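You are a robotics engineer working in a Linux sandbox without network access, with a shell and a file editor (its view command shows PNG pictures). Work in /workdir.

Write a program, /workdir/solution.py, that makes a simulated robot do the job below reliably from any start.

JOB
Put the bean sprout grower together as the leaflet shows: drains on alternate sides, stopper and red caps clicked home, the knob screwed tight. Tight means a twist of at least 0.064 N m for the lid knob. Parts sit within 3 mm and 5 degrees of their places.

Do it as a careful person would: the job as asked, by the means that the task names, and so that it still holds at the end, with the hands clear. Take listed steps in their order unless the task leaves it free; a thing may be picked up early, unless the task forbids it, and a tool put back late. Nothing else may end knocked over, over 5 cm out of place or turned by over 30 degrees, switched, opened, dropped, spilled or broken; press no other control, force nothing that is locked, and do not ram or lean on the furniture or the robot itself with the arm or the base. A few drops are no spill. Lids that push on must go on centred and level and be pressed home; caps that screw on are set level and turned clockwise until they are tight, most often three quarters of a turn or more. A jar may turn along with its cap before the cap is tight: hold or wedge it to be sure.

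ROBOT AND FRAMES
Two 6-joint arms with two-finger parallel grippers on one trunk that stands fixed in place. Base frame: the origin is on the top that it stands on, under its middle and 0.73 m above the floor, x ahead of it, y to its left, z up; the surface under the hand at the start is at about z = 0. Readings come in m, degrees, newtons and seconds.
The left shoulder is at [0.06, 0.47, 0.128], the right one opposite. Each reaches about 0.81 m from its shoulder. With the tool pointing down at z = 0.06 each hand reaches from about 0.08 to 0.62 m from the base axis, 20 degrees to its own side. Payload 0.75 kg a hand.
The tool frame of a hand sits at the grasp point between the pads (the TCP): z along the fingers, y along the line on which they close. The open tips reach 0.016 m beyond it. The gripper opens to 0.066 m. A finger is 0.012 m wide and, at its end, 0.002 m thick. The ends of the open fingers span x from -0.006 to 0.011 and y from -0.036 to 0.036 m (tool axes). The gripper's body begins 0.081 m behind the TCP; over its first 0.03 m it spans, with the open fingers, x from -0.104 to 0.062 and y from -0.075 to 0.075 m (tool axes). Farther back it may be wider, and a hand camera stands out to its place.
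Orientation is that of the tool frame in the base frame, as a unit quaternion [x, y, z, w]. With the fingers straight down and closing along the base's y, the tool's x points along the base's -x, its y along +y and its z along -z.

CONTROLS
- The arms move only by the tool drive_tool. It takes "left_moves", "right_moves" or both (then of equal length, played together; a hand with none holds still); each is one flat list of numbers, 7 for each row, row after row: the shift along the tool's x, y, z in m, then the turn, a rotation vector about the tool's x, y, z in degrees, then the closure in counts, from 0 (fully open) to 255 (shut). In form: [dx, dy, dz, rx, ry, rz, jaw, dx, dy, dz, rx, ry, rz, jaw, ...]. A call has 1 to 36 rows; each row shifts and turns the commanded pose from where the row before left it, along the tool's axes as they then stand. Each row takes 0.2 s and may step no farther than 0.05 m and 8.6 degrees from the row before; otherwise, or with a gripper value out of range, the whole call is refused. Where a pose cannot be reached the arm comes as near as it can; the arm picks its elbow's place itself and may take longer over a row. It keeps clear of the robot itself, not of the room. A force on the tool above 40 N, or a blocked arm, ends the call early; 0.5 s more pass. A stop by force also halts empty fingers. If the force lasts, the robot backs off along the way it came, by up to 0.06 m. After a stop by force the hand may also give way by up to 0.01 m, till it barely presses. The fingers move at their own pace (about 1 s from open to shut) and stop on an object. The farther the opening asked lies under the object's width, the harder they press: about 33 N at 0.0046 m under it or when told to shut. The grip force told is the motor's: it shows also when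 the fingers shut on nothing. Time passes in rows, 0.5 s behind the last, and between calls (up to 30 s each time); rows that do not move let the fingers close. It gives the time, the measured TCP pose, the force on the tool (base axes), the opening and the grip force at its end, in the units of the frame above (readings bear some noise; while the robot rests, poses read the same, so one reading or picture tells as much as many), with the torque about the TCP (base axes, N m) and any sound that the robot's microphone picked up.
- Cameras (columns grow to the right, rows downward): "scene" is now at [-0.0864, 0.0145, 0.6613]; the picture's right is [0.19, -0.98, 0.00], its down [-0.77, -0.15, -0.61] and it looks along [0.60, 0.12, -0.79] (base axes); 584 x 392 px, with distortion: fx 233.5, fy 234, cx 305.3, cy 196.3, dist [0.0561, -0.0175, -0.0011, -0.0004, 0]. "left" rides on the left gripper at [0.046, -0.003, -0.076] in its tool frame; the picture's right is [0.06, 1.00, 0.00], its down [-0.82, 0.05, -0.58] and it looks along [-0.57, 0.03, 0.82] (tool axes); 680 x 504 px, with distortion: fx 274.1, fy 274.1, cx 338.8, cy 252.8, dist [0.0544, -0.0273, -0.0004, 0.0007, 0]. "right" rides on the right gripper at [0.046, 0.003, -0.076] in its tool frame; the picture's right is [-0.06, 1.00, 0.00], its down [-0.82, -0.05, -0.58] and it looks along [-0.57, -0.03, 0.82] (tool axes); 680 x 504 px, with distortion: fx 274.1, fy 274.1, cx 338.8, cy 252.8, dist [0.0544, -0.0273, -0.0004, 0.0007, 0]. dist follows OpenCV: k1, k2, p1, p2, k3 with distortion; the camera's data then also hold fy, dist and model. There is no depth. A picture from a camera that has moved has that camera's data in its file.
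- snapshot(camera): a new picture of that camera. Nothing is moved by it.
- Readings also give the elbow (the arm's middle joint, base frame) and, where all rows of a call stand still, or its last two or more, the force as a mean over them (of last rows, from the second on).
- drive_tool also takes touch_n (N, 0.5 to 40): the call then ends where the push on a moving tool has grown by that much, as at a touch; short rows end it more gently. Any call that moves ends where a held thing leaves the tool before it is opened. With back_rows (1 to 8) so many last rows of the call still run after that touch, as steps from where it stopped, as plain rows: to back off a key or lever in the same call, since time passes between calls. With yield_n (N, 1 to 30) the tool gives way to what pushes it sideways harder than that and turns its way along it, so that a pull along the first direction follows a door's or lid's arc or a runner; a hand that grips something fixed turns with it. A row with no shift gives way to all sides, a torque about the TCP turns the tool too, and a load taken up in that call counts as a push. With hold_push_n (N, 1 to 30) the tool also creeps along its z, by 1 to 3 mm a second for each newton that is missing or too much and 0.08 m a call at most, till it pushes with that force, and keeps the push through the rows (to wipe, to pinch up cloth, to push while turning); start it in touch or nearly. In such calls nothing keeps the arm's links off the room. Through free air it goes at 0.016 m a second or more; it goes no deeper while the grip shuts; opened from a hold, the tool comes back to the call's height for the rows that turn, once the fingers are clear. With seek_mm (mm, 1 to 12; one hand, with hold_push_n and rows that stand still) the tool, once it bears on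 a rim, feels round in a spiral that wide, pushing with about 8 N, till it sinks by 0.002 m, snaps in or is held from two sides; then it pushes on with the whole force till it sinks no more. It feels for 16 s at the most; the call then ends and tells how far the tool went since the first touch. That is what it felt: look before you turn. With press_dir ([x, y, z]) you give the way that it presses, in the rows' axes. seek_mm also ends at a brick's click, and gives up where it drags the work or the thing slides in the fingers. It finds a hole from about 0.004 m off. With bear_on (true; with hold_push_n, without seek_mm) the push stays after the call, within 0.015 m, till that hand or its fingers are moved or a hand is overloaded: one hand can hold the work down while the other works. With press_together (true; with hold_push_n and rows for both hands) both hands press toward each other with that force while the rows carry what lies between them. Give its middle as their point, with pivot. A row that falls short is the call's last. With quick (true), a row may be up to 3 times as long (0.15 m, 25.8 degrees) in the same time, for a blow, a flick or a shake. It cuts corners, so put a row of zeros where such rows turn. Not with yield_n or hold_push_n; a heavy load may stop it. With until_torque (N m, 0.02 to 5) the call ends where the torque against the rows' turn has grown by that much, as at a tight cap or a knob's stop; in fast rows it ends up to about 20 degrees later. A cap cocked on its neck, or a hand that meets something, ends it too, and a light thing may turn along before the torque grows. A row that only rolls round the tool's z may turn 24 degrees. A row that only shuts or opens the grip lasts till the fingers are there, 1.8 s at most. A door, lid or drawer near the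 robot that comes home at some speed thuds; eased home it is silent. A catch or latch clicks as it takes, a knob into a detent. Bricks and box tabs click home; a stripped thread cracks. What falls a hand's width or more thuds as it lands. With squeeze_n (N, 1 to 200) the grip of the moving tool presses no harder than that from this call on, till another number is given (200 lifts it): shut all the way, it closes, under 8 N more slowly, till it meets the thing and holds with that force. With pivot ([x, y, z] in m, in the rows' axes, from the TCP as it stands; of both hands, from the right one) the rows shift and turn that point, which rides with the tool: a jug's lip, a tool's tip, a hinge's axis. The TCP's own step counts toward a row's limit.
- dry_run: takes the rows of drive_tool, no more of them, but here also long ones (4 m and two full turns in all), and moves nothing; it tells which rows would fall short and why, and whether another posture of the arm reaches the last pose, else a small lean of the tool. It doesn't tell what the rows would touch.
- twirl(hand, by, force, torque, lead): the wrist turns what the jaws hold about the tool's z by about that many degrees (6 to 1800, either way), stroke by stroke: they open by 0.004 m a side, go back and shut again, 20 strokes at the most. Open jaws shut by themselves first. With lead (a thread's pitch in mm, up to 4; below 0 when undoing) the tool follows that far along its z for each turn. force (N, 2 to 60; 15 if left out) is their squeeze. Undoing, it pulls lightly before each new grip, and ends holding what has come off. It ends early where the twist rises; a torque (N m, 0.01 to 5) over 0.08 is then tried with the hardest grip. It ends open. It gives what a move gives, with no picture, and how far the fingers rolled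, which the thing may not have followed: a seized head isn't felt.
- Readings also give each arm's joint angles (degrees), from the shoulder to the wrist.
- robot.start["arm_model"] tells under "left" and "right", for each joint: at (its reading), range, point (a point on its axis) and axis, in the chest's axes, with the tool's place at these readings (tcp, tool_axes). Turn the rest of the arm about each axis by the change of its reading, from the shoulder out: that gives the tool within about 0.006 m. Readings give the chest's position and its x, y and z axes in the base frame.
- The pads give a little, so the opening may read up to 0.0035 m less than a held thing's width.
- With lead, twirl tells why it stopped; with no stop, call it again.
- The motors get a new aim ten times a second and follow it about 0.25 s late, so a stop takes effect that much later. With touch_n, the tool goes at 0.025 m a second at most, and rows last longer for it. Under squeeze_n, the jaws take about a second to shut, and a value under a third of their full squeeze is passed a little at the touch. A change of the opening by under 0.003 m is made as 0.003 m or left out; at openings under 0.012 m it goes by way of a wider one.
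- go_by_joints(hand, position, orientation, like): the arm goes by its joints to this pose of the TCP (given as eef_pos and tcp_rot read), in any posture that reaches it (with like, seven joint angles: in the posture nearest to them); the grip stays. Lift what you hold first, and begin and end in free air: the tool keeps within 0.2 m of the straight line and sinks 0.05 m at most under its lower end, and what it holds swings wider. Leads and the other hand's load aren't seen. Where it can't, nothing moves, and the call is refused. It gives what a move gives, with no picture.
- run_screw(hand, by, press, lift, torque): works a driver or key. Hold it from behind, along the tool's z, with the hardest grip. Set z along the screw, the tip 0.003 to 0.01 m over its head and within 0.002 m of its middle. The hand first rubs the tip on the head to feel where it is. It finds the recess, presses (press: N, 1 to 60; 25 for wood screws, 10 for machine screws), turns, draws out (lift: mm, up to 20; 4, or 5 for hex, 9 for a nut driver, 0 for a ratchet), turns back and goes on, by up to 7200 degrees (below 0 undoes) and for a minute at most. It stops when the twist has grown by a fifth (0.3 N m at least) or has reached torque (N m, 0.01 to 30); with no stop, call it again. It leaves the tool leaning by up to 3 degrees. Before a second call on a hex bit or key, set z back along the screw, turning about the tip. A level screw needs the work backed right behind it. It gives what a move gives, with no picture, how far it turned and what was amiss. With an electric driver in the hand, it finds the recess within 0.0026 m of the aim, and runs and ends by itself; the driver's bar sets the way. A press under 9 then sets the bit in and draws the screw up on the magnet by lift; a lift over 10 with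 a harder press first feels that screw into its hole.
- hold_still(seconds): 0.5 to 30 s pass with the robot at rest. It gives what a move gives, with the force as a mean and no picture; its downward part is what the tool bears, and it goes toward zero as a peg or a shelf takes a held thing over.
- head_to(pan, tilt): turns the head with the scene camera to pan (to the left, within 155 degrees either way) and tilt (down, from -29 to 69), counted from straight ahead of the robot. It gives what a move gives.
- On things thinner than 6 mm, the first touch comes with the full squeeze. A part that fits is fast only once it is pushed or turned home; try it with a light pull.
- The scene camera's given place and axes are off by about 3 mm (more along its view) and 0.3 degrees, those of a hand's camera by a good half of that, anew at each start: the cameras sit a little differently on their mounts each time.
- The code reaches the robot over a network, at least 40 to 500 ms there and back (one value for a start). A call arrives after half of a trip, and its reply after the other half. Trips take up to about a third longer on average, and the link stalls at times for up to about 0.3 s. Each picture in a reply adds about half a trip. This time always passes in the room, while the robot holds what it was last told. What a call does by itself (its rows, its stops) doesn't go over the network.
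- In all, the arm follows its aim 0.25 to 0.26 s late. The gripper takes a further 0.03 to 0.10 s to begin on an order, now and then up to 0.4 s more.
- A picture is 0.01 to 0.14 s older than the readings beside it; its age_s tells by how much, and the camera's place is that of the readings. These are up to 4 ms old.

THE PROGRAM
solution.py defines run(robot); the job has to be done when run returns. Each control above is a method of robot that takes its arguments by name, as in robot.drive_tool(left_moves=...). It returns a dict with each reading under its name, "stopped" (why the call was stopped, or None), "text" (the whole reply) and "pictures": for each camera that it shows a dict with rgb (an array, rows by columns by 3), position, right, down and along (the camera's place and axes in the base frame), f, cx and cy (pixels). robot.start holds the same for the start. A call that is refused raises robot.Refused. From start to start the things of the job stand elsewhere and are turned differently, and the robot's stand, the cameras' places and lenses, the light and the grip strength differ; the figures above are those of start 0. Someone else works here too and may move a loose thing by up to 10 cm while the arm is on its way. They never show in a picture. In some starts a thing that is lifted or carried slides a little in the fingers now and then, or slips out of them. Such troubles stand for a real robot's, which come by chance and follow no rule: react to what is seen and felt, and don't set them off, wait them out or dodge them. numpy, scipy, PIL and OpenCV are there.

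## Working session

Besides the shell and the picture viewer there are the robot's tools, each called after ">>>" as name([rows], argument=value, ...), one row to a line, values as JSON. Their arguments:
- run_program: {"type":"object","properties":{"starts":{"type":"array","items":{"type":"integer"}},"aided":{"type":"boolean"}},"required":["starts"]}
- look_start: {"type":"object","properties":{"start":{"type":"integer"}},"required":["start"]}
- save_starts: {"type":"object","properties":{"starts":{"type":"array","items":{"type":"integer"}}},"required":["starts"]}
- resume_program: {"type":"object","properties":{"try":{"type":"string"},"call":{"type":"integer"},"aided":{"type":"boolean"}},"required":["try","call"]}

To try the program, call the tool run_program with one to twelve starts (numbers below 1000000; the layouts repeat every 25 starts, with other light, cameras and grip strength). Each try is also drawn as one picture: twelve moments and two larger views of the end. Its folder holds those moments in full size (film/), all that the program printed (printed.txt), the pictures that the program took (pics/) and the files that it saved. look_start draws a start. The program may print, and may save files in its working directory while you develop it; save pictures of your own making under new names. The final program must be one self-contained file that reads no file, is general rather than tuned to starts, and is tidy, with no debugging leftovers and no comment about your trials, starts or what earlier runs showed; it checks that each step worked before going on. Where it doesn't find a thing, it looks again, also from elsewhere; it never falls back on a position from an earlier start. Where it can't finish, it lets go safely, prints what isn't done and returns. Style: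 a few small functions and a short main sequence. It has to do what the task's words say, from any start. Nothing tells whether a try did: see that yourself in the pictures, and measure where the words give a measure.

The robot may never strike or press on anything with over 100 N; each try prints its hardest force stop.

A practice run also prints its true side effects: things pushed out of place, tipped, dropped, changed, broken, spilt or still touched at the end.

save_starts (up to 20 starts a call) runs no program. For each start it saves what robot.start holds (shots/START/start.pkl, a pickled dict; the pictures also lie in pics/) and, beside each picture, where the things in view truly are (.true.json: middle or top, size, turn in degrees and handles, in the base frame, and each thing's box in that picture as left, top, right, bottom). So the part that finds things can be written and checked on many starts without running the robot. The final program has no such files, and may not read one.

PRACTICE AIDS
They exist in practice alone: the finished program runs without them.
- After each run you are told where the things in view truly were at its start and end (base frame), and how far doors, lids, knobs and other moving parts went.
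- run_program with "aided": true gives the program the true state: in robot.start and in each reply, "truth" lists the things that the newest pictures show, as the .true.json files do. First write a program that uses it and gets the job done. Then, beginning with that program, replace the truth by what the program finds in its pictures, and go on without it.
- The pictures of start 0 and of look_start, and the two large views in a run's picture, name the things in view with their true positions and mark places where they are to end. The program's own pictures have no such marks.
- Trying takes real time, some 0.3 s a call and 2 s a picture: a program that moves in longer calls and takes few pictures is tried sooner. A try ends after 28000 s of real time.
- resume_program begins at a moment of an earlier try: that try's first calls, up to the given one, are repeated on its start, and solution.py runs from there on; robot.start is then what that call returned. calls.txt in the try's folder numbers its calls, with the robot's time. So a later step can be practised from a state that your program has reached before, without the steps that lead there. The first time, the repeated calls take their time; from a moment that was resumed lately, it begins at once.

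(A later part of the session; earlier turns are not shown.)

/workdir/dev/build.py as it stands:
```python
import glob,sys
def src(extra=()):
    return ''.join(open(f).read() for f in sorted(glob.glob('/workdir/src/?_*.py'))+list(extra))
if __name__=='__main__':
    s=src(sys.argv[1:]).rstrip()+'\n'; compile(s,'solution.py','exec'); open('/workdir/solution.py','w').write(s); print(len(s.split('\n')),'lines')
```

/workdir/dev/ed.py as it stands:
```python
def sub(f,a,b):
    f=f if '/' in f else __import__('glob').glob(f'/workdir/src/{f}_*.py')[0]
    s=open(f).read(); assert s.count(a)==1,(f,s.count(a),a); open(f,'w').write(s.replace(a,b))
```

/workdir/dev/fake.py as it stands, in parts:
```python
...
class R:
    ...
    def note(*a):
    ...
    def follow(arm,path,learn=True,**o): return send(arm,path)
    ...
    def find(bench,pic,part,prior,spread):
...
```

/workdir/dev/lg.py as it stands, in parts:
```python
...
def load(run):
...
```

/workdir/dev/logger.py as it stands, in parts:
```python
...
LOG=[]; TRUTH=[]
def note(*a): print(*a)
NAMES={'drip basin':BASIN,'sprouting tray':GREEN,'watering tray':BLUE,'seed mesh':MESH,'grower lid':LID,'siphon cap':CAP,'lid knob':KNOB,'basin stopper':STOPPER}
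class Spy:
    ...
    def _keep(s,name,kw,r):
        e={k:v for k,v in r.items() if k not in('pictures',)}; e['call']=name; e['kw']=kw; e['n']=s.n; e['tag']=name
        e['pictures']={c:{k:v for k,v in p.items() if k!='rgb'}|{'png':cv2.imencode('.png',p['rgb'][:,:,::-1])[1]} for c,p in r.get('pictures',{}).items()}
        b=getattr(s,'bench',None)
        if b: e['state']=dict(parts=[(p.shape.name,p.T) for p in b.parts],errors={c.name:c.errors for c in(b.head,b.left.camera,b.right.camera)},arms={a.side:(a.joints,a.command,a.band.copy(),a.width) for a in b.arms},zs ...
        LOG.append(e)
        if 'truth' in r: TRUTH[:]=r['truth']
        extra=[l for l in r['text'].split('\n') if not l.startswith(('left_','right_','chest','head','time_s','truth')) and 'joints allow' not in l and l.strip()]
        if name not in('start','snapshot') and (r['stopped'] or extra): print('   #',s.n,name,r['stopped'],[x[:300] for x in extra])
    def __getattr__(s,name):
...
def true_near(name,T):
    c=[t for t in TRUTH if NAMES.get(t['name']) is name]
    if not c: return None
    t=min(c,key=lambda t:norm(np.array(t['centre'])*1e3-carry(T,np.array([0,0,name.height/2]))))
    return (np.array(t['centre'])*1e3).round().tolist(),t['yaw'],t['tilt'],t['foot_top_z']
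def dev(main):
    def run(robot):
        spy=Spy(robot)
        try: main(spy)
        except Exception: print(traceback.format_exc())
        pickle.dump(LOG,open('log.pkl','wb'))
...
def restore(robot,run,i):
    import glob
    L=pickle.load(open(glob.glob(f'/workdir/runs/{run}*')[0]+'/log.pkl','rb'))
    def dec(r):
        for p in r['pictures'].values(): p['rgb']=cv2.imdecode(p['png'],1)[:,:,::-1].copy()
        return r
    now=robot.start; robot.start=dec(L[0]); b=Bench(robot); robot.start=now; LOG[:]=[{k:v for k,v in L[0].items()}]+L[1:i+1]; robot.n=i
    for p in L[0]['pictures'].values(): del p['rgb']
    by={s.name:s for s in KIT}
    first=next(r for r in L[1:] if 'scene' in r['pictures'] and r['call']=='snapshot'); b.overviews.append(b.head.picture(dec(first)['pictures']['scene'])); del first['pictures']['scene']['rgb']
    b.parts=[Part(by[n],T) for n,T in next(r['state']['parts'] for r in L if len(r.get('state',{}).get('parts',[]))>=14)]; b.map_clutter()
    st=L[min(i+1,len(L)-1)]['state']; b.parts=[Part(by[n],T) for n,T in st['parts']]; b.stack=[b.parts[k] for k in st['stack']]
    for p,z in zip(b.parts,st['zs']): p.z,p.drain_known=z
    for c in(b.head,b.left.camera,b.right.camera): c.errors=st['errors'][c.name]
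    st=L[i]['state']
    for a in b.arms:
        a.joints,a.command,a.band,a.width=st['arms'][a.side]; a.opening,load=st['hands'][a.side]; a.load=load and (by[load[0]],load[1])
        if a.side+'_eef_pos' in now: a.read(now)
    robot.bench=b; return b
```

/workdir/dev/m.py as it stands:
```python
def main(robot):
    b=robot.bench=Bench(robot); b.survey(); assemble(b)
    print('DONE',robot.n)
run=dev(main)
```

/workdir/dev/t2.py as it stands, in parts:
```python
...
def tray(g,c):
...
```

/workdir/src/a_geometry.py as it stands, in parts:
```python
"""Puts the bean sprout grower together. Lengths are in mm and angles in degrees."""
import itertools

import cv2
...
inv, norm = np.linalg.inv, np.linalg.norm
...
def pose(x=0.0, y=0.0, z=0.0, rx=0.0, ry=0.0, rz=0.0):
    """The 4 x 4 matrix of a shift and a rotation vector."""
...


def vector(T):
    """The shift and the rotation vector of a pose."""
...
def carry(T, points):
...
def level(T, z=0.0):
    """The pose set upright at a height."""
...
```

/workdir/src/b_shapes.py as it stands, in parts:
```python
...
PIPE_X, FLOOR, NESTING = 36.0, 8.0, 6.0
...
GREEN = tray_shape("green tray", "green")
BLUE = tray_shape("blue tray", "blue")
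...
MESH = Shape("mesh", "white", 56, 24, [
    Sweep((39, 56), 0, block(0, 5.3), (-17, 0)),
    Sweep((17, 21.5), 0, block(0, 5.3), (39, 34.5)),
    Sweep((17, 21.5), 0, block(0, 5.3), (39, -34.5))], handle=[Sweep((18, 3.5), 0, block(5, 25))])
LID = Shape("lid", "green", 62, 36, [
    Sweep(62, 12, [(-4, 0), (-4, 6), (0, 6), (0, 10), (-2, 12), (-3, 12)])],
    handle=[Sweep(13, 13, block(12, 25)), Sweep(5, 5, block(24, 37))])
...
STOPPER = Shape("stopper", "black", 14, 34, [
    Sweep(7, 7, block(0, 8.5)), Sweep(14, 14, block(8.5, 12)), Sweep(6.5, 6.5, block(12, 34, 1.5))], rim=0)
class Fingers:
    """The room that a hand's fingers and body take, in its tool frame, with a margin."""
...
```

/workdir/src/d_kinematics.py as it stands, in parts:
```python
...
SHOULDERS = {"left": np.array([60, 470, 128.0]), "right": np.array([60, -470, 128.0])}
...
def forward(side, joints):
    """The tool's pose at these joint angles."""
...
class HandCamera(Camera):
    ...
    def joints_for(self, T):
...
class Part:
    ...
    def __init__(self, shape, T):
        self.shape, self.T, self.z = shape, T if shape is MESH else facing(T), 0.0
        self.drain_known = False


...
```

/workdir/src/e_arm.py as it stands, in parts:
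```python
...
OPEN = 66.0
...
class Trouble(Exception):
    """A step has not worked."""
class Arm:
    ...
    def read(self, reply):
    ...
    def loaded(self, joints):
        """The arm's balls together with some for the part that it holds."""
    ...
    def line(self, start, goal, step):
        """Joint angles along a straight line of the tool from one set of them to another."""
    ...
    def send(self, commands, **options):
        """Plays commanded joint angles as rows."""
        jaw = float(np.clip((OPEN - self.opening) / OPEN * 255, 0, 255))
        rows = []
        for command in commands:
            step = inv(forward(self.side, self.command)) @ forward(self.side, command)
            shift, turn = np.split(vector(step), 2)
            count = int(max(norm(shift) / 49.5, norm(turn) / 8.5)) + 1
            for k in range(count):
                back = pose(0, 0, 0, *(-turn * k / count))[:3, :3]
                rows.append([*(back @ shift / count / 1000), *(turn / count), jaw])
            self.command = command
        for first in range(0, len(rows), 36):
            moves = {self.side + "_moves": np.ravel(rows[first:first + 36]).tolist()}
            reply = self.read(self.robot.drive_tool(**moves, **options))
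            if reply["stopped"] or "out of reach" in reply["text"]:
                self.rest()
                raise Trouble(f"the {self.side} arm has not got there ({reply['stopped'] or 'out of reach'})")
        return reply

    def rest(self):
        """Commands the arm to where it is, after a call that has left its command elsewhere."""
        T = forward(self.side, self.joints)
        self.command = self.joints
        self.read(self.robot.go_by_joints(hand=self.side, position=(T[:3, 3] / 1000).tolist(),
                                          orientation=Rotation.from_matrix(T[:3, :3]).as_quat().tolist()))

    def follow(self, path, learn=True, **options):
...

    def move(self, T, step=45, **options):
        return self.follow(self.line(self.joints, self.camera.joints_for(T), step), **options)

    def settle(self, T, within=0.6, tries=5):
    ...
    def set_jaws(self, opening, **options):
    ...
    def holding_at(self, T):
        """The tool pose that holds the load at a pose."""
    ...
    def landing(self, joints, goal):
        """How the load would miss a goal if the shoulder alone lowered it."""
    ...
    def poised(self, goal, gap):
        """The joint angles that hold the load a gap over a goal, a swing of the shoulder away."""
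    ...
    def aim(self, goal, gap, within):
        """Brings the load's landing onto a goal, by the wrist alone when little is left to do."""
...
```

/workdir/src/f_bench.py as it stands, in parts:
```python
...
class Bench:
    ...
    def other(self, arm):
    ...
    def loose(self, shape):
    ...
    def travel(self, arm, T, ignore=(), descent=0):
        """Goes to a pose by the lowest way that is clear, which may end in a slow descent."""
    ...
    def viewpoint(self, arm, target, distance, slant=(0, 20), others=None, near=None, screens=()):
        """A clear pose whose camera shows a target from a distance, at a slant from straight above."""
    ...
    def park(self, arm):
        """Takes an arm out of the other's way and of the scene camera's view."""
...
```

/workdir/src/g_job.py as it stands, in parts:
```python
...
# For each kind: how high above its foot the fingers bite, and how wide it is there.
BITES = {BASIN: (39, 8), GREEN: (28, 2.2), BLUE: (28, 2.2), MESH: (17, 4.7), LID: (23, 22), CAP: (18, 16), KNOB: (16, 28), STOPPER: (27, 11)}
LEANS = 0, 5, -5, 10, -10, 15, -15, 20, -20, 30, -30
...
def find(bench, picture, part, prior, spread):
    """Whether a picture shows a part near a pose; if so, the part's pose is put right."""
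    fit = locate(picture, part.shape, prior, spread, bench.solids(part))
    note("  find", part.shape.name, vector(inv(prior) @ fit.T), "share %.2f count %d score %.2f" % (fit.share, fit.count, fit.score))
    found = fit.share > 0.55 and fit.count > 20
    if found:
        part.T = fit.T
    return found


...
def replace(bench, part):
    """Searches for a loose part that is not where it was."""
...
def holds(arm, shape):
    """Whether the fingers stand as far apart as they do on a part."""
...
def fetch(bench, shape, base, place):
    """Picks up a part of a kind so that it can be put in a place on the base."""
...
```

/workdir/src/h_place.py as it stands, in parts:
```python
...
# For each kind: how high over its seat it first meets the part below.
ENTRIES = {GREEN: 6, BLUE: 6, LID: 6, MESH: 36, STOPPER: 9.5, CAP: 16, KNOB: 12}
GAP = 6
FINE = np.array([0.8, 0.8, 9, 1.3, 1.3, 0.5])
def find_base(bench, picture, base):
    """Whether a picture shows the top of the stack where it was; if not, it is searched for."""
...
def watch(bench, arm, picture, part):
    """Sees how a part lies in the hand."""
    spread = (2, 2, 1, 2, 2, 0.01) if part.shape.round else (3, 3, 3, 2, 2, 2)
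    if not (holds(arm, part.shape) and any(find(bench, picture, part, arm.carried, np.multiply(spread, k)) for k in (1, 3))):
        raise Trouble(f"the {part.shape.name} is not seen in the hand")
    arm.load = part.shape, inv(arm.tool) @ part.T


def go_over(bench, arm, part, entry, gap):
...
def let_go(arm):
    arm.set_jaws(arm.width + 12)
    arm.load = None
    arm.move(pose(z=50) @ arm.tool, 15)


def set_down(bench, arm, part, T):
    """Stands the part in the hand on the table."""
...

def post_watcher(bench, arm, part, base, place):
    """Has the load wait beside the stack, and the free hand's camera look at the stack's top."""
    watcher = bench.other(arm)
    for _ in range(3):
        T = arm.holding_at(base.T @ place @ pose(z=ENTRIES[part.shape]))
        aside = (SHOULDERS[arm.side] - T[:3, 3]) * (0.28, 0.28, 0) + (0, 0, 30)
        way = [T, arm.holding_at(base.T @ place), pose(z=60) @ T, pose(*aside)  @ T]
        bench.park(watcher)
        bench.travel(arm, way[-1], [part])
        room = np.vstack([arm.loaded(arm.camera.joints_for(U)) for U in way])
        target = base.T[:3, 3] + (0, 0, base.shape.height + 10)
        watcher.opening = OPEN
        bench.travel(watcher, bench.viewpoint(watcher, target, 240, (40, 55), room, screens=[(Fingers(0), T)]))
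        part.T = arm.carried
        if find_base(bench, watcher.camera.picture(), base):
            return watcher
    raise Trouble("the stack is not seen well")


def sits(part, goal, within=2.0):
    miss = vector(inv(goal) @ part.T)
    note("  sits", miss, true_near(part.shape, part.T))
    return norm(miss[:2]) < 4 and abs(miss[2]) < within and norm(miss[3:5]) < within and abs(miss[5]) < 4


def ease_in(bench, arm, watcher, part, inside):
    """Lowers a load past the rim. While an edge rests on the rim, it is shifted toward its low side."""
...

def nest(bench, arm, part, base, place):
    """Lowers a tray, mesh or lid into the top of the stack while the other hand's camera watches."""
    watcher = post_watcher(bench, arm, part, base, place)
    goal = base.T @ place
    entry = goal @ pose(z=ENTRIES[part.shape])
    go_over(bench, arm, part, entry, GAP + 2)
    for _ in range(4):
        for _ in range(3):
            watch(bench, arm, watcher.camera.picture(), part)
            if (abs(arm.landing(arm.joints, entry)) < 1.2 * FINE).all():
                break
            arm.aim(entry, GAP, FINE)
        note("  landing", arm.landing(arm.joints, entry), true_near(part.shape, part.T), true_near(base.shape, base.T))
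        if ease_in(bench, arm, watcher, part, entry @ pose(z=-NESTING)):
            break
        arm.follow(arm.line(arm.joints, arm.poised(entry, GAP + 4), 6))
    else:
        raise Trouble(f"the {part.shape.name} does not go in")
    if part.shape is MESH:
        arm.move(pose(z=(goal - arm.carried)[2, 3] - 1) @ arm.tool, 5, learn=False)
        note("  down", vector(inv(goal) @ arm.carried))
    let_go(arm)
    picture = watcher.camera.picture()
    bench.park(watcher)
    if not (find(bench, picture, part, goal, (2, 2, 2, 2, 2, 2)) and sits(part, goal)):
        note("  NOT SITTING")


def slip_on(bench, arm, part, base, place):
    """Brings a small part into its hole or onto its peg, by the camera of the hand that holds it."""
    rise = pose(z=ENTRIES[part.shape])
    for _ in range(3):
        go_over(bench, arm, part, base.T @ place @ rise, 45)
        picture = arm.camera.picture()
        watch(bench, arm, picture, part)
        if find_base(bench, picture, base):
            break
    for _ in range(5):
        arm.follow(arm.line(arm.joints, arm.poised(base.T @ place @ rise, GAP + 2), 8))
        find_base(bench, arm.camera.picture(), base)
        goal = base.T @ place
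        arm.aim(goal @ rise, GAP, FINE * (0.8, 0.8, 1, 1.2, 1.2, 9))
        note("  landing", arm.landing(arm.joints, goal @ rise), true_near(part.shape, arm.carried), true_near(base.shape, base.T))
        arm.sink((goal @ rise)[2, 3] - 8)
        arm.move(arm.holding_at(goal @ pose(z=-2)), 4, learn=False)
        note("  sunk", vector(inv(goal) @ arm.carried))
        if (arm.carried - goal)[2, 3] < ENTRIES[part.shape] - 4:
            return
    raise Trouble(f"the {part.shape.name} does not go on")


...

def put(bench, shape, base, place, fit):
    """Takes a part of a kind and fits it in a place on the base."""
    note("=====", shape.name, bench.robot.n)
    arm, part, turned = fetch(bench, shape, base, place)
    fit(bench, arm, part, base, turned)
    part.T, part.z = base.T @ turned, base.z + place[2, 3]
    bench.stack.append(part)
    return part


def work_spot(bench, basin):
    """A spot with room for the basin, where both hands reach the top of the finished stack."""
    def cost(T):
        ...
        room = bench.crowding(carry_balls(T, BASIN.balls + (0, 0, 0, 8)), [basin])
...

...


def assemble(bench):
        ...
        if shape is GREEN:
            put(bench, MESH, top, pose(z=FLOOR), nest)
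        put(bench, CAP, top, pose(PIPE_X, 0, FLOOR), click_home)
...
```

View /workdir/pics/a.png

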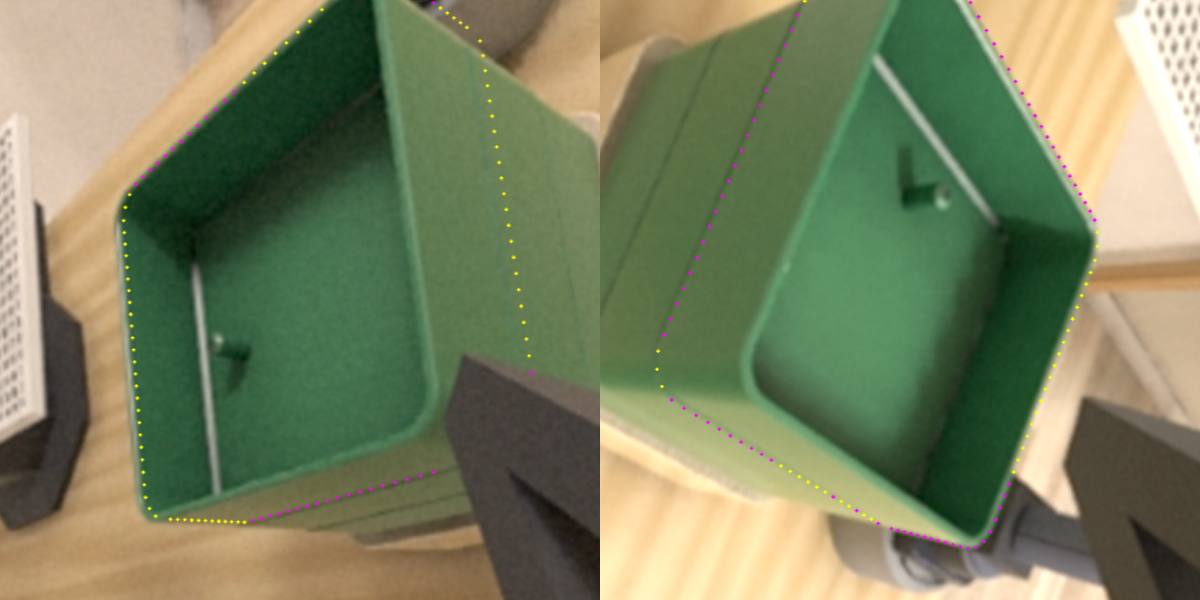

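```bash
cd /workdir; for s in 4 0 12 20; do echo "--- $s"; awk '/^=====/{k=$2; print} k!="mesh" && /landing|sunk|NOT|snap/{print}' runs/017_start$s/printed.txt | cut -c1-150 | sed 's/  */ /g; s/\.0,/,/g; s/\(\.[0-9]\)[0-9]\([] ]\)/\1\2/g; s/, \[0\.[0-9]*, 0\.[0-9]*\]//g' | head -34 | tr '\n' ';' | sed 's/=====/\n/g'; echo; done
```

```text
--- 4

 stopper 35; landing [ 0.2 -0.2 0. 1.2 0.0 -0.1 ] ([194, -15, 39.0], -91, 4) ([195, -14, 28.0], -91, 0, [0, 0.055]); sunk [ 1.1 -0.7 0.7 0.2 -0.3 -0.0]; # 61 drive_tool None ['heard: snap'];
 green tray 64; landing [ 0.2 0.8 0. -0.1 -0.1 0.0] ([196, -14, 80.0], -91, 0) ([195, -14, 28.0], -91, 0, [0, 0.055]); sunk [-0.0 -0.7 2.1 -1.1 0.2 0.0] [ 0.2 0.0 1.5 -0.3 -0.1 0.1] ([194, -14, 73.0], -91, 1); sunk [ 0.8 0.2 0.5 -0.2 -0.3 -0.0] [ 1.0 0.7 0.5 -0.1 -0.1 -0. ] ([195, -15, 71.0], -91, 0);
 mesh 90;
 cap 116; landing [ 0.6 -1.2 -0. -0.0 -0.2 -0.1] ([193, -52, 93.0], -69, 0) ([195, -15, 71.0], -91, 0); sunk [-0.9 0.3 1.2 0.3 -0.2 0.0]; # 140 drive_tool None ['heard: snap'];
 green tray 143; landing [ 0.1 0.0 -0. -0.3 -0.5 -0.1] ([194, -15, 122.0], 89, 0) ([194, -14, 71.0], -91, 0); sunk [-0.4 0.1 1.1 -0.0 0.1 -0.0] [ 0.4 0.2 -0.4 0.0 -0.9 -0.1] ([194, -15, 109.0], 89, 0);
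 mesh 171;
 cap 204; landing [-0.1 -0.6 0. -0.4 -0.2 0.1] ([195, 21, 126.0], 95, 0) ([194, -14, 109.0], 89, 0); sunk [ 0.3 -0.1 0.7 -0.3 -0.2 0.1 ]; # 225 drive_tool None ['heard: snap'];
 green tray 228; landing [ 0.1 -0.8 0. 0.6 0.1 0.2] ([193, -13, 157.0], -92, 1) ([195, -14, 109.0], 89, 0); sunk [ 0.6 -0.5 0.2 -0.1 0.1 0.1] [ 0.7 -0.2 -0.4 0.6 0.5 0.4] ([193, -14, 147.0], -92, 0);
 mesh 249;
--- 0

 stopper 35; landing [-0.4 0.9 -0.0 -0.0 0.1 -0.5] ([195, -21, 38.0], -99, 4) ([193, -19, 28.0], -90, 0, [0, 0.055]); sunk [-0.5 -0.4 0.9 0.1 0.1 -0.2]; # 62 drive_tool None ['heard: snap'];
 green tray 65; landing [-0.9 -0.7 -0. 0.4 0.8 0.1] ([193, -18, 78.0], -90, 1) ([193, -19, 28.0], -90, 0, [0, 0.055]); sunk [ 0.2 -0.8 1.3 -0.4 -0.1 -0.2] [-0.3 -0.8 0.6 0.0 1.2 -0.1] ([193, -19, 71.0], -90, 0);
 mesh 87;
 cap 115; landing [-0.5 -0.1 0. 0.0 0.4 0.0] ([194, -53, 93.0], 83, 1) ([194, -17, 71.0], -90, 0); sunk [ 0.3 0.1 0.8 0.1 0.1 -0.0]; # 130 drive_tool None ['heard: snap'];
 green tray 133; landing [-0.3 -0.7 0. -0.3 -0.3 0.1 ] ([195, -18, 114.0], 90, 1) ([194, -17, 71.0], -90, 0); sunk [-0.8 -0.3 0.3 -0.2 0.6 -0.1] [-0.1 -0.3 -1.0 0. -1.0 -0. ] ([195, -18, 109.0], 90, 0);
 mesh 161;
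 cap 187;
--- 12

 stopper 35; landing [ 0.5 0.2 0. 0.0 -0.6 -0.2] ([195, -20, 38.0], -32, 5) ([194, -19, 28.0], -90, 0, [0, 0.055]); sunk [ 0.3 -0.1 1.3 -0.2 -0.1 -0.1]; # 61 drive_tool None ['heard: snap'];
 green tray 64; landing [-0.8 -0.1 -0.0 0.7 1.1 -0.2] ([194, -23, 80.0], -91, 2) ([195, -23, 28.0], -91, 0, [0, 0.055]); sunk [-1.0 -1.1 3.2 -0.3 1.8 0.0] [-1.5 -0.5 1.8 0.5 1.7 -0.0] ([194, -23, 73.0], -90, 2); sunk [ 0.3 -1.1 1.0 -0.2 -0.0 -0.0] [-0.9 -0.0 -0.0 0.4 1.9 -0.0] ([194, -23, 71.0], -90, 0);
 mesh 89;
 cap 115; landing [ 0.1 -0.4 -0. -0.0 -0. -0.0] ([193, -59, 93.0], -112, 1) ([194, -24, 71.0], -91, 0); sunk [ 0.7 0.1 0.8 -0.0 0.0 -0.2 ]; # 134 drive_tool None ['heard: snap'];
 green tray 137; landing [-0.9 1.5 -0.0 1.0 0.2 -0.1 ] ([194, -24, 138.0], 90, 2) ([194, -23, 71.0], -91, 0);
--- 20

 stopper 33; landing [ 0.1 0.3 0. 0.0 -1.2 -0.2] ([197, -18, 39.0], -54, 2) ([197, -17, 28.0], -89, 0, [0, 0.055]); sunk [-1.0 0.4 0.2 0.0 -0.6 -0.2]; # 62 drive_tool None ['heard: snap'];
 green tray 65; landing [ 0.8 -0.2 0.0 0.2 -0.5 -0.1] ([196, -17, 80.0], -90, 1) ([197, -17, 28.0], -89, 0, [0, 0.055]); sunk [ 0.6 -0.3 1.1 -0.1 -0.3 0.2] [ 0.5 -0.3 0.8 -0.2 -0.1 0.1] ([196, -16, 71.0], -89, 0);
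 mesh 88;
 cap 116; landing [ 0.2 -0.3 -0. -0.3 0.0 -0.1 ] ([198, -52, 96.0], 86, 1) ([197, -16, 71.0], -89, 0); sunk [-0.6 0.2 0.8 -0.0 0.0 0.1]; # 131 drive_tool None ['heard: snap'];
 green tray 134; landing [-0.4 -0.0 -0.0 -0.1 0.1 0.2] ([197, -16, 120.0], 91, 1) ([197, -17, 71.0], -89, 0); sunk [ 0.4 0.2 -0.7 0.2 0.2 -0.0] [-0.1 -0.3 -0.1 -0.1 -0.3 0.0] ([197, -16, 109.0], 91, 0);
 mesh 157;
 cap 183; landing [ 0.3 -0.3 0. -0.6 -0.3 0.2] ([196, 20, 131.0], 100, 0) ([197, -16, 109.0], 91, 0); sunk [ 0.1 0.5 1.2 -0.3 0.0 0.2]; # 200 drive_tool None ['heard: snap'];
 green tray 203; landing [-0.6 -0.2 -0.0 0.7 0.1 -0.0] ([196, -15, 153.0], -90, 1) ([197, -16, 109.0], 91, 0); sunk [ 0.2 0.0 1.1 0.1 -0.1 -0.2] [ 0.2 0.2 0.6 0.3 0.3 -0.0] ([197, -16, 147.0], -90, 0);
 mesh 233;
```

```bash
cd /workdir/dev; python3 - <<'E'
from ed import sub
sub('e','''            if reply["stopped"] or "out of reach" in reply["text"]:
                self.rest()
''','''            if reply["stopped"] or "out of reach" in reply["text"]:
                self.rest(reply)
''')
sub('e','''    def rest(self):
        """Commands the arm to where it is, after a call that has left its command elsewhere."""
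        T = forward(self.side, self.joints)
        self.command = self.joints
        self.read(self.robot.go_by_joints(hand=self.side, position=(T[:3, 3] / 1000).tolist(),
                                          orientation=Rotation.from_matrix(T[:3, :3]).as_quat().tolist()))
''','''    def rest(self, reply):
        """Commands the arm to where it is, after a call that has left its command elsewhere."""
        T = forward(self.side, self.joints)
        self.command = self.joints
        if "pose is now the measured one" not in reply["text"]:
            with contextlib.suppress(self.robot.Refused):
                self.read(self.robot.go_by_joints(hand=self.side, position=(T[:3, 3] / 1000).tolist(),
                                                  orientation=Rotation.from_matrix(T[:3, :3]).as_quat().tolist()))
''')
sub('a','import itertools\n','import contextlib\nimport itertools\n')
sub('g','CAP: (18, 16)','CAP: (20.5, 16)')
sub('g','found = fit.share > 0.55 and','found = fit.share > (0.45 if part in bench.stack else 0.55) and')
sub('g','''    arm.load = part.shape, inv(arm.tool) @ part.T
    arm.move(pose(z=30) @ arm.tool, 15)''','''    arm.load, part.home = (part.shape, inv(arm.tool) @ part.T), level(part.T)
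    arm.move(pose(z=30) @ arm.tool, 15)''')
sub('d','''        self.drain_known = False
''','''        self.home, self.drain_known = self.T, False
''')
sub('h','''    arm.set_jaws(arm.width + 12)
    arm.load = None
''','''    arm.set_jaws(arm.width + 12)
    if arm.width < arm.opening - 2:
        arm.set_jaws(arm.width - 3)
    arm.load = None
''')
s=open('/workdir/src/h_place.py').read()
a=s.index('def post_watcher'); b=s.index('def sits')
s=s[:a]+'''def post_watcher(bench, arm, part, base, place, entry):
    """Has the load wait beside the stack, and the free hand's camera look at the stack's top."""
    watcher = bench.other(arm)
    for _ in range(3):
        T = arm.holding_at(base.T @ entry)
        aside = (SHOULDERS[arm.side] - T[:3, 3]) * (0.28, 0.28, 0) + (0, 0, 30)
        way = [T, arm.holding_at(base.T @ place), pose(z=60) @ T, pose(*aside) @ T]
        bench.park(watcher)
        bench.travel(arm, way[-1], [part])
        room = np.vstack([arm.loaded(arm.camera.joints_for(U)) for U in way])
        target = base.T[:3, 3] + (0, 0, base.shape.height + 10)
        watcher.opening = OPEN
        bench.travel(watcher, bench.viewpoint(watcher, target, 240, (40, 55), room, screens=[(Fingers(0), T)]))
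        part.T = arm.carried
        if find_base(bench, watcher.camera.picture(), base):
            return watcher
    raise Trouble("the stack is not seen well")


'''+s[b:]
a=s.index('def nest('); b=s.index('def slip_on')
s=s[:a]+'''def line_up(bench, arm, watcher, part, entry):
    """Holds the load just over the pose in which it is to enter, as the watching camera shows it."""
    go_over(bench, arm, part, entry, GAP + 2)
    for _ in range(3):
        watch(bench, arm, watcher.camera.picture(), part)
        if (abs(arm.landing(arm.joints, entry)) < 1.2 * FINE).all():
            break
        arm.aim(entry, GAP, FINE)
    note("  landing", arm.landing(arm.joints, entry), true_near(part.shape, part.T))


def leave_seated(bench, arm, watcher, part, goal):
    let_go(arm)
    picture = watcher.camera.picture()
    bench.park(watcher)
    if not (find(bench, picture, part, goal, (2, 2, 2, 2, 2, 2)) and sits(part, goal)):
        note("  NOT SITTING")


def nest(bench, arm, part, base, place):
    """Sets a tray or the lid on the stack."""
    rise = pose(z=NESTING)
    watcher = post_watcher(bench, arm, part, base, place, place @ rise)
    goal = base.T @ place
    for _ in range(4):
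        line_up(bench, arm, watcher, part, goal @ rise)
        if ease_in(bench, arm, watcher, part, goal):
            return leave_seated(bench, arm, watcher, part, goal)
        arm.follow(arm.line(arm.joints, arm.poised(goal @ rise, GAP + 4), 6))
    raise Trouble(f"the {part.shape.name} does not go in")


def slide_in(bench, arm, part, base, place):
    """Lays a mesh into a tray. It is a close fit, so it goes in aslant, the edge near the arm first."""
    side = np.sign(carry(inv(base.T @ place), SHOULDERS[arm.side])[0])
    way = [place @ pose(side * x, 0, z, ry=side * slant)
           for x, z, slant in ((-5, 50, 14), (-4.5, 42, 14), (1.5, 30, 14), (1.5, 18, 13), (0.5, 6, 4), (0, -1, 0))]
    watcher = post_watcher(bench, arm, part, base, place, way[0])
    for _ in range(3):
        line_up(bench, arm, watcher, part, base.T @ way[0])
        arm.lead([arm.holding_at(base.T @ T) for T in way[1:]], 3, learn=False)
        note("  down", vector(inv(base.T @ place) @ arm.carried))
        if (arm.carried - base.T @ place)[2, 3] < 8:
            return leave_seated(bench, arm, watcher, part, base.T @ place)
        arm.lead([arm.holding_at(base.T @ T) for T in (way[3], way[1], pose(z=15) @ way[0])], 6)
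    raise Trouble("the mesh does not go in")


'''+s[b:]
s=s.replace("ENTRIES = {GREEN: 6, BLUE: 6, LID: 6, MESH: 36, STOPPER","ENTRIES = {STOPPER").replace("put(bench, MESH, top, pose(z=FLOOR), nest)","put(bench, MESH, top, pose(z=FLOOR), slide_in)")
a=s.index('def put('); b=s.index('def work_spot')
s=s[:a]+'''def free_hands(bench):
    """After a step that has not worked: stands back what a hand still holds and parks both."""
    for arm in sorted(bench.arms, key=lambda arm: arm.load is not None):
        if arm.load is not None:
            part = min(bench.loose(arm.load[0]), key=lambda part: norm((part.T - arm.carried)[:3, 3]))
            if holds(arm, part.shape):
                arm.move(pose(z=45) @ arm.tool, 15)
                set_down(bench, arm, part, part.home)
            else:
                part.T = level(part.T)
                let_go(arm)
        bench.park(arm)


def put(bench, shape, base, place, fit):
    """Takes a part of a kind and fits it in a place on the base, trying anew if that fails."""
    note("=====", shape.name, bench.robot.n)
    for _ in range(4):
        try:
            arm, part, turned = fetch(bench, shape, base, place)
            fit(bench, arm, part, base, turned)
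        except Trouble as trouble:
            print(f"Trying again: {trouble}.")
            note("  TROUBLE", trouble, bench.robot.n)
            free_hands(bench)
        else:
            part.T, part.z = base.T @ turned, base.z + place[2, 3]
            bench.stack.append(part)
            return part
    raise Trouble(f"the {shape.name} is not in its place")


'''+s[b:]
open('/workdir/src/h_place.py','w').write(s)
sub('e','''    def move(self, T, step=45, **options):
        return self.follow(self.line(self.joints, self.camera.joints_for(T), step), **options)
''','''    def lead(self, poses, step, **options):
        """Moves the tool through poses along straight lines."""
        stops = [self.joints] + [self.camera.joints_for(T) for T in poses]
        return self.follow([joints for a, b in zip(stops, stops[1:]) for joints in self.line(a, b, step)], **options)

    def move(self, T, step=45, **options):
        return self.lead([T], step, **options)
''')
L='/workdir/dev/logger.py'
sub(L,"def note(*a): print(*a)","NOTES=open('notes.txt','w')\ndef note(*a): print(*a,file=NOTES,flush=True)")
sub(L,"print('   #',s.n","note('   #',s.n")
sub(L,"        except Exception: print(traceback.format_exc())","        except Trouble as t: print('GAVE UP',t); note(traceback.format_exc())\n        except Exception: print(traceback.format_exc()[-600:]); note(traceback.format_exc())")
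sub(L,"    return (np.array(t['centre'])*1e3).round().tolist(),t['yaw'],t['tilt'],t['foot_top_z']","    return '<%d %d %d yaw %d tilt %d>'%(*(np.array(t['centre'])*1e3).round(),t['yaw'],t['tilt'])")
sub(L,"zs=[(p.z,p.drain_known) for p in b.parts]","zs=[(p.z,p.drain_known,p.home) for p in b.parts]")
sub(L,"p.z,p.drain_known=z","p.z,p.drain_known,p.home=z")
E
python3 fake.py 4 17 7; python3 build.py logger.py m.py
```

```text
4 spot(200,-18,-89) |S |G |M |C |G |M seem32 |C |G |M |C |B |C |L |K travr8.3 rows 2056 cpu 16s
17 spot(240,-90,-89) |S planr26/30 |G |M |C |G |M |C |G planl70/30 planl70/30 |M seem49 |C |B planl24/20 planl24/20 |C planr26/30 |L |K travr8.4 rows 2173 cpu 16s
7 spot(200,-48,-89) |S |G |M seem25 |C |G |M seem32 |C |G |M planr37/5 seem41 |C |B |C |L |K seel47 rows 2047 cpu 19s
1496 lines
```

>>> run_program(starts=[4,0,12,20,1,2,7,9], aided=true)

```text
start 4: the program ran to its end; ended at 712 s after 383 calls; force stops 0; side effects: none; picture: runs/018_start4/film.png
truly, at the start (base frame, m): drip basin middle [0.257, 0.0, 0.028], turned -108.0 degrees; sprouting tray middle [0.187, 0.179, 0.022], turned -90.0 degrees; seed mesh middle [0.27, -0.165, 0.012], turned -94.0 degrees; sprouting tray middle [0.255, 0.33, 0.022], turned -85.0 degrees; seed mesh middle [0.312, -0.321, 0.012], turned -109.0 degrees; sprouting tray middle [0.428, 0.169, 0.022], turned -87.0 degrees; seed mesh middle [0.42, -0.16, 0.012], turned -84.0 degrees; watering tray middle [0.42, 0.341, 0.022], turned -88.0 degrees; grower lid middle [0.494, -0.341, 0.018], turned -59.0 degrees; basin stopper middle [0.461, 0.04, 0.017], turned -87.0 degrees; siphon cap middle [0.33, 0.142, 0.012], turned -114.0 degrees; siphon cap middle [0.376, 0.021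, 0.012], turned -68.0 degrees; siphon cap middle [0.388, -0.041, 0.012], turned -85.0 degrees; siphon cap middle [0.464, -0.059, 0.012], turned -75.0 degrees; lid knob middle [0.465, -0.011, 0.013], turned -101.0 degrees; sprout grower leaflet middle [0.657, 0.026, 0.133], turned -88.0 degrees
truly, at the end (base frame, m): drip basin middle [0.197, -0.021, 0.028], turned -91.0 degrees; sprouting tray middle [0.198, -0.021, 0.071], turned -91.0 degrees; sprouting tray middle [0.198, -0.02, 0.147], turned -91.0 degrees; sprouting tray middle [0.198, -0.02, 0.109], turned 89.0 degrees; watering tray middle [0.198, -0.019, 0.185], turned 90.0 degrees; grower lid middle [0.198, -0.019, 0.219], turned -90.0 degrees; lid knob middle [0.464, -0.005, 0.013], turned -116.0 degrees; mung bean tin middle [0.342, 0.51, 0.067], turned -90.0 degrees; rinsing jug middle [0.351, -0.51, 0.06], turned -90.0 degrees
Trying again: the knob is not seen in the hand.
Trying again: the knob is not seen in the hand.
Trying again: the knob is not seen in the hand.
Trying again: the knob is not seen in the hand.
GAVE UP the knob is not in its place

start 0: the program ran to its end; ended at 321 s after 219 calls; force stops 0; side effects: none; picture: runs/018_start0/film.png
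truly, at the start (base frame, m): drip basin middle [0.264, -0.008, 0.028], turned -86.0 degrees; sprouting tray middle [0.189, 0.164, 0.022], turned -70.0 degrees; seed mesh middle [0.253, -0.172, 0.012], turned -84.0 degrees; sprouting tray middle [0.236, 0.35, 0.022], turned -78.0 degrees; seed mesh middle [0.215, -0.328, 0.012], turned -100.0 degrees; sprouting tray middle [0.481, 0.169, 0.022], turned -84.0 degrees; seed mesh middle [0.449, -0.164, 0.012], turned -96.0 degrees; watering tray middle [0.478, 0.35, 0.022], turned -109.0 degrees; grower lid middle [0.432, -0.32, 0.018], turned -100.0 degrees; basin stopper middle [0.355, 0.094, 0.017], turned -95.0 degrees; siphon cap middle [0.415, -0.072, 0.012], turned -76.0 degrees; siphon cap middle [0.362, -0.028, 0.012], turned -97.0 degrees; siphon cap middle [0.419, -0.015, 0.012], turned -110.0 degrees; siphon cap middle [0.438, 0.061, 0.012], turned -103.0 degrees; lid knob middle [0.517, 0.019, 0.013], turned -87.0 degrees; mung bean tin middle [0.342, 0.51, 0.067], turned -90.0 degrees
truly, at the end (base frame, m): drip basin middle [0.197, -0.019, 0.028], turned -90.0 degrees; sprouting tray middle [0.189, 0.164, 0.022], turned -70.0 degrees; seed mesh middle [0.253, -0.172, 0.012], turned -84.0 degrees; sprouting tray middle [0.236, 0.35, 0.022], turned -78.0 degrees; seed mesh middle [0.215, -0.328, 0.012], turned -100.0 degrees; sprouting tray middle [0.481, 0.169, 0.022], turned -84.0 degrees; seed mesh middle [0.449, -0.164, 0.012], turned -96.0 degrees; watering tray middle [0.478, 0.35, 0.022], turned -109.0 degrees; grower lid middle [0.432, -0.32, 0.018], turned -100.0 degrees; basin stopper middle [0.364, 0.099, 0.017], turned -100.0 degrees; siphon cap middle [0.415, -0.072, 0.012], turned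 -76.0 degrees; siphon cap middle [0.362, -0.028, 0.012], turned -97.0 degrees; siphon cap middle [0.419, -0.015, 0.012], turned -110.0 degrees; siphon cap middle [0.438, 0.061, 0.012], turned -103.0 degrees; lid knob middle [0.517, 0.019, 0.013], turned -87.0 degrees; mung bean tin middle [0.342, 0.51, 0.067], turned -90.0 degrees
Trying again: the stopper does not go on.
Trying again: the stopper does not go on.
Trying again: the stopper does not go on.
Trying again: the stopper does not go on.
GAVE UP the stopper is not in its place

start 12: the program ran to its end; ended at 760 s after 449 calls; force stops 0; side effects: none; picture: runs/018_start12/film.png
truly, at the start (base frame, m): drip basin middle [0.268, -0.001, 0.028], turned -83.0 degrees; sprouting tray middle [0.242, 0.175, 0.022], turned -93.0 degrees; seed mesh middle [0.263, -0.163, 0.012], turned -80.0 degrees; sprouting tray middle [0.251, 0.353, 0.022], turned -78.0 degrees; seed mesh middle [0.258, -0.325, 0.012], turned -60.0 degrees; sprouting tray middle [0.43, 0.17, 0.022], turned -97.0 degrees; seed mesh middle [0.449, -0.153, 0.012], turned -97.0 degrees; watering tray middle [0.425, 0.364, 0.022], turned -93.0 degrees; grower lid middle [0.482, -0.325, 0.018], turned -103.0 degrees; basin stopper middle [0.515, 0.056, 0.017], turned -76.0 degrees; siphon cap middle [0.462, 0.036, 0.012], turned -91.0 degrees; siphon cap middle [0.37, 0.03, 0.012], turned -103.0 degrees; siphon cap middle [0.412, -0.057, 0.012], turned -72.0 degrees; siphon cap middle [0.42, -0.003, 0.012], turned -69.0 degrees; lid knob middle [0.498, -0.026, 0.013], turned -82.0 degrees; sprout grower leaflet middle [0.659, 0.116, 0.133], turned -86.0 degrees
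truly, at the end (base frame, m): drip basin middle [0.199, -0.021, 0.028], turned -90.0 degrees; sprouting tray middle [0.199, -0.021, 0.071], turned -90.0 degrees; sprouting tray middle [0.199, -0.021, 0.147], turned -90.0 degrees; sprouting tray middle [0.199, -0.021, 0.109], turned 90.0 degrees; watering tray middle [0.199, -0.021, 0.185], turned 90.0 degrees; grower lid middle [0.199, -0.02, 0.219], turned -90.0 degrees; lid knob middle [0.496, -0.022, 0.013], turned -85.0 degrees; mung bean tin middle [0.342, 0.51, 0.067], turned -90.0 degrees; rinsing jug middle [0.351, -0.51, 0.06], turned -90.0 degrees
Trying again: the knob is not seen in the hand.
Trying again: the knob is not seen in the hand.
Trying again: the knob is not seen in the hand.
Trying again: the knob is not seen in the hand.
GAVE UP the knob is not in its place

start 20: the program ran to its end; ended at 748 s after 431 calls; force stops 0; side effects: none; picture: runs/018_start20/film.png
truly, at the start (base frame, m): drip basin middle [0.292, -0.055, 0.028], turned -103.0 degrees; sprouting tray middle [0.227, 0.133, 0.022], turned -92.0 degrees; seed mesh middle [0.245, -0.225, 0.012], turned -93.0 degrees; sprouting tray middle [0.226, 0.308, 0.022], turned -85.0 degrees; seed mesh middle [0.25, -0.367, 0.012], turned -76.0 degrees; sprouting tray middle [0.377, 0.11, 0.022], turned -92.0 degrees; seed mesh middle [0.391, -0.224, 0.012], turned -88.0 degrees; watering tray middle [0.418, 0.286, 0.022], turned -91.0 degrees; grower lid middle [0.472, -0.406, 0.018], turned -74.0 degrees; basin stopper middle [0.479, 0.032, 0.017], turned -85.0 degrees; siphon cap middle [0.423, 0.0, 0.012], turned -94.0 degrees; siphon cap middle [0.415, -0.043, 0.012], turned -97.0 degrees;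 siphon cap middle [0.416, -0.092, 0.012], turned -82.0 degrees; siphon cap middle [0.403, -0.14, 0.012], turned -104.0 degrees; lid knob middle [0.488, -0.042, 0.013], turned -79.0 degrees; sprout grower leaflet middle [0.665, 0.055, 0.133], turned -99.0 degrees
truly, at the end (base frame, m): drip basin middle [0.196, -0.017, 0.028], turned -89.0 degrees; sprouting tray middle [0.196, -0.016, 0.071], turned -89.0 degrees; sprouting tray middle [0.196, -0.015, 0.147], turned -90.0 degrees; sprouting tray middle [0.196, -0.016, 0.109], turned 90.0 degrees; watering tray middle [0.196, -0.015, 0.185], turned 90.0 degrees; grower lid middle [0.195, -0.015, 0.219], turned -90.0 degrees; lid knob middle [0.487, -0.043, 0.013], turned -82.0 degrees; mung bean tin middle [0.342, 0.46, 0.067], turned -90.0 degrees; rinsing jug middle [0.351, -0.56, 0.06], turned -90.0 degrees
Trying again: the knob is not seen in the hand.
Trying again: the knob is not seen in the hand.
Trying again: the knob is not seen in the hand.
Trying again: the knob is not seen in the hand.
GAVE UP the knob is not in its place

start 1: the program ran to its end; ended at 614 s after 366 calls; force stops 0; side effects: gr knob is still touched; picture: runs/018_start1/film.png
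truly, at the start (base frame, m): drip basin middle [0.267, -0.052, 0.028], turned -69.0 degrees; sprouting tray middle [0.268, 0.129, 0.022], turned -91.0 degrees; seed mesh middle [0.251, -0.219, 0.012], turned -85.0 degrees; sprouting tray middle [0.191, 0.279, 0.022], turned -100.0 degrees; seed mesh middle [0.204, -0.358, 0.012], turned -94.0 degrees; sprouting tray middle [0.411, 0.124, 0.022], turned -88.0 degrees; seed mesh middle [0.417, -0.23, 0.012], turned -71.0 degrees; watering tray middle [0.389, 0.296, 0.022], turned -93.0 degrees; grower lid middle [0.448, -0.406, 0.018], turned -92.0 degrees; basin stopper middle [0.477, 0.001, 0.017], turned -67.0 degrees; siphon cap middle [0.421, 0.029, 0.012], turned -68.0 degrees; siphon cap middle [0.426, -0.016, 0.012], turned -89.0 degrees; siphon cap middle [0.386, -0.077, 0.012], turned -75.0 degrees; siphon cap middle [0.471, -0.096, 0.012], turned -79.0 degrees; lid knob middle [0.474, -0.053, 0.013], turned -93.0 degrees; mung bean tin middle [0.342, 0.46, 0.067], turned -90.0 degrees
truly, at the end (base frame, m): drip basin middle [0.205, -0.022, 0.028], turned -90.0 degrees; sprouting tray middle [0.205, -0.021, 0.071], turned -90.0 degrees; sprouting tray middle [0.205, -0.021, 0.109], turned 90.0 degrees; sprouting tray middle [0.205, -0.02, 0.147], turned -90.0 degrees; watering tray middle [0.205, -0.019, 0.185], turned 90.0 degrees; grower lid middle [0.205, -0.019, 0.219], turned -90.0 degrees; lid knob middle [0.205, -0.019, 0.241], turned -3.0 degrees; mung bean tin middle [0.342, 0.46, 0.067], turned -90.0 degrees
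DONE 366

start 2: the program ran to its end; ended at 841 s after 424 calls; force stops 0; side effects: none; picture: runs/018_start2/film.png
truly, at the start (base frame, m): drip basin middle [0.246, 0.01, 0.028], turned -84.0 degrees; sprouting tray middle [0.239, 0.173, 0.022], turned -98.0 degrees; seed mesh middle [0.254, -0.164, 0.012], turned -83.0 degrees; sprouting tray middle [0.253, 0.345, 0.022], turned -102.0 degrees; seed mesh middle [0.221, -0.337, 0.012], turned -77.0 degrees; sprouting tray middle [0.402, 0.177, 0.022], turned -79.0 degrees; seed mesh middle [0.415, -0.161, 0.012], turned -80.0 degrees; watering tray middle [0.435, 0.349, 0.022], turned -77.0 degrees; grower lid middle [0.425, -0.325, 0.018], turned -108.0 degrees; basin stopper middle [0.356, 0.054, 0.017], turned -63.0 degrees; siphon cap middle [0.353, -0.016, 0.012], turned -73.0 degrees; siphon cap middle [0.402, 0.057, 0.012], turned -104.0 degrees; siphon cap middle [0.367, -0.056, 0.012], turned -59.0 degrees; siphon cap middle [0.456, 0.039, 0.012], turned -119.0 degrees; lid knob middle [0.453, -0.013, 0.013], turned -78.0 degrees; mung bean tin middle [0.342, 0.51, 0.067], turned -90.0 degrees
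truly, at the end (base frame, m): drip basin middle [0.203, -0.018, 0.028], turned -90.0 degrees; sprouting tray middle [0.203, -0.018, 0.071], turned -90.0 degrees; sprouting tray middle [0.203, -0.017, 0.147], turned -90.0 degrees; sprouting tray middle [0.203, -0.017, 0.109], turned 90.0 degrees; watering tray middle [0.203, -0.017, 0.185], turned 90.0 degrees; grower lid middle [0.203, -0.016, 0.219], turned -90.0 degrees; lid knob middle [0.452, -0.009, 0.013], turned -82.0 degrees; mung bean tin middle [0.343, 0.511, 0.067], turned -90.0 degrees; rinsing jug middle [0.351, -0.51, 0.06], turned -90.0 degrees
Trying again: the knob is not seen in the hand.
Trying again: the knob is not seen in the hand.
Trying again: the knob is not seen in the hand.
Trying again: the knob is not seen in the hand.
GAVE UP the knob is not in its place

start 7: the program ran to its end; ended at 80 s after 31 calls; force stops 1, the hardest at 40 N; side effects: gr basin is still touched; picture: runs/018_start7/film.png
truly, at the start (base frame, m): drip basin middle [0.246, -0.066, 0.028], turned -91.0 degrees; sprouting tray middle [0.173, 0.113, 0.022], turned -103.0 degrees; seed mesh middle [0.239, -0.219, 0.012], turned -81.0 degrees; sprouting tray middle [0.23, 0.298, 0.022], turned -80.0 degrees; seed mesh middle [0.214, -0.397, 0.012], turned -66.0 degrees; sprouting tray middle [0.446, 0.126, 0.022], turned -89.0 degrees; seed mesh middle [0.422, -0.242, 0.012], turned -88.0 degrees; watering tray middle [0.458, 0.304, 0.022], turned -99.0 degrees; grower lid middle [0.407, -0.384, 0.018], turned -91.0 degrees; basin stopper middle [0.497, -0.032, 0.017], turned -84.0 degrees; siphon cap middle [0.44, 0.001, 0.012], turned -77.0 degrees; siphon cap middle [0.449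, -0.051, 0.012], turned -119.0 degrees; siphon cap middle [0.413, -0.044, 0.012], turned -91.0 degrees; siphon cap middle [0.462, -0.096, 0.012], turned -85.0 degrees; lid knob middle [0.352, -0.053, 0.013], turned -66.0 degrees; sprout grower leaflet middle [0.659, -0.176, 0.133], turned -98.0 degrees
truly, at the end (base frame, m): drip basin middle [0.223, -0.05, 0.028], turned -91.0 degrees; sprouting tray middle [0.173, 0.113, 0.022], turned -103.0 degrees; seed mesh middle [0.239, -0.219, 0.012], turned -81.0 degrees; sprouting tray middle [0.23, 0.298, 0.022], turned -80.0 degrees; seed mesh middle [0.214, -0.397, 0.012], turned -66.0 degrees; sprouting tray middle [0.446, 0.126, 0.022], turned -89.0 degrees; seed mesh middle [0.422, -0.242, 0.012], turned -88.0 degrees; watering tray middle [0.458, 0.304, 0.022], turned -99.0 degrees; grower lid middle [0.407, -0.384, 0.018], turned -91.0 degrees; basin stopper middle [0.497, -0.032, 0.017], turned -84.0 degrees; siphon cap middle [0.44, 0.001, 0.012], turned -77.0 degrees; siphon cap middle [0.449, -0.051, 0.012], turned -119.0 degrees; siphon cap middle [0.413, -0.044, 0.012], turned -91.0 degrees; siphon cap middle [0.462, -0.096, 0.012], turned -85.0 degrees; lid knob middle [0.352, -0.053, 0.013], turned -66.0 degrees; rinsing jug middle [0.351, -0.56, 0.06], turned -90.0 degrees
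GAVE UP the left arm has not got there (stopped in row 3 (left hand): the force on the tool passed its limit at 40 N (the readings are from after the stop); the commanded pose is now the measured one)

start 9: the program ran to its end; ended at 285 s after 173 calls; force stops 0; side effects: none; picture: runs/018_start9/film.png
truly, at the start (base frame, m): drip basin middle [0.268, 0.002, 0.028], turned -77.0 degrees; sprouting tray middle [0.21, 0.176, 0.022], turned -94.0 degrees; seed mesh middle [0.233, -0.155, 0.012], turned -89.0 degrees; sprouting tray middle [0.256, 0.356, 0.022], turned -84.0 degrees; seed mesh middle [0.213, -0.323, 0.012], turned -60.0 degrees; sprouting tray middle [0.449, 0.154, 0.022], turned -94.0 degrees; seed mesh middle [0.44, -0.17, 0.012], turned -94.0 degrees; watering tray middle [0.443, 0.304, 0.022], turned -94.0 degrees; grower lid middle [0.493, -0.317, 0.018], turned -90.0 degrees; basin stopper middle [0.464, 0.042, 0.017], turned -90.0 degrees; siphon cap middle [0.332, 0.15, 0.012], turned -65.0 degrees; siphon cap middle [0.452, -0.01, 0.012], turned -107.0 degrees; siphon cap middle [0.423, 0.046, 0.012], turned -75.0 degrees; siphon cap middle [0.413, -0.047, 0.012], turned -72.0 degrees; lid knob middle [0.5, -0.01, 0.013], turned -93.0 degrees; sprout grower leaflet middle [0.631, 0.077, 0.133], turned -90.0 degrees
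truly, at the end (base frame, m): drip basin middle [0.391, 0.012, 0.043], turned -95.0 degrees; sprouting tray middle [0.21, 0.176, 0.022], turned -94.0 degrees; seed mesh middle [0.233, -0.155, 0.012], turned -89.0 degrees; sprouting tray middle [0.256, 0.356, 0.022], turned -84.0 degrees; seed mesh middle [0.213, -0.323, 0.012], turned -60.0 degrees; sprouting tray middle [0.449, 0.156, 0.022], turned -94.0 degrees; seed mesh middle [0.44, -0.17, 0.012], turned -94.0 degrees; watering tray middle [0.443, 0.304, 0.022], turned -94.0 degrees; grower lid middle [0.493, -0.317, 0.018], turned -90.0 degrees; basin stopper middle [0.391, 0.011, 0.035], turned -65.0 degrees; siphon cap middle [0.332, 0.15, 0.012], turned -65.0 degrees; siphon cap middle [0.433, 0.086, 0.012], turned -106.0 degrees; siphon cap middle [0.424, -0.035, 0.013], turned -74.0 degrees; lid knob middle [0.5, -0.01, 0.013], turned -93.0 degrees; mung bean tin middle [0.342, 0.51, 0.067], turned -90.0 degrees; rinsing jug middle [0.351, -0.51, 0.06], turned -90.0 degrees
Trying again: the stopper does not snap in.
Trying again: no stopper is seen well enough to be taken.
Trying again: no stopper is seen well enough to be taken.
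Trying again: no stopper is seen well enough to be taken.
GAVE UP the stopper is not in its place
```

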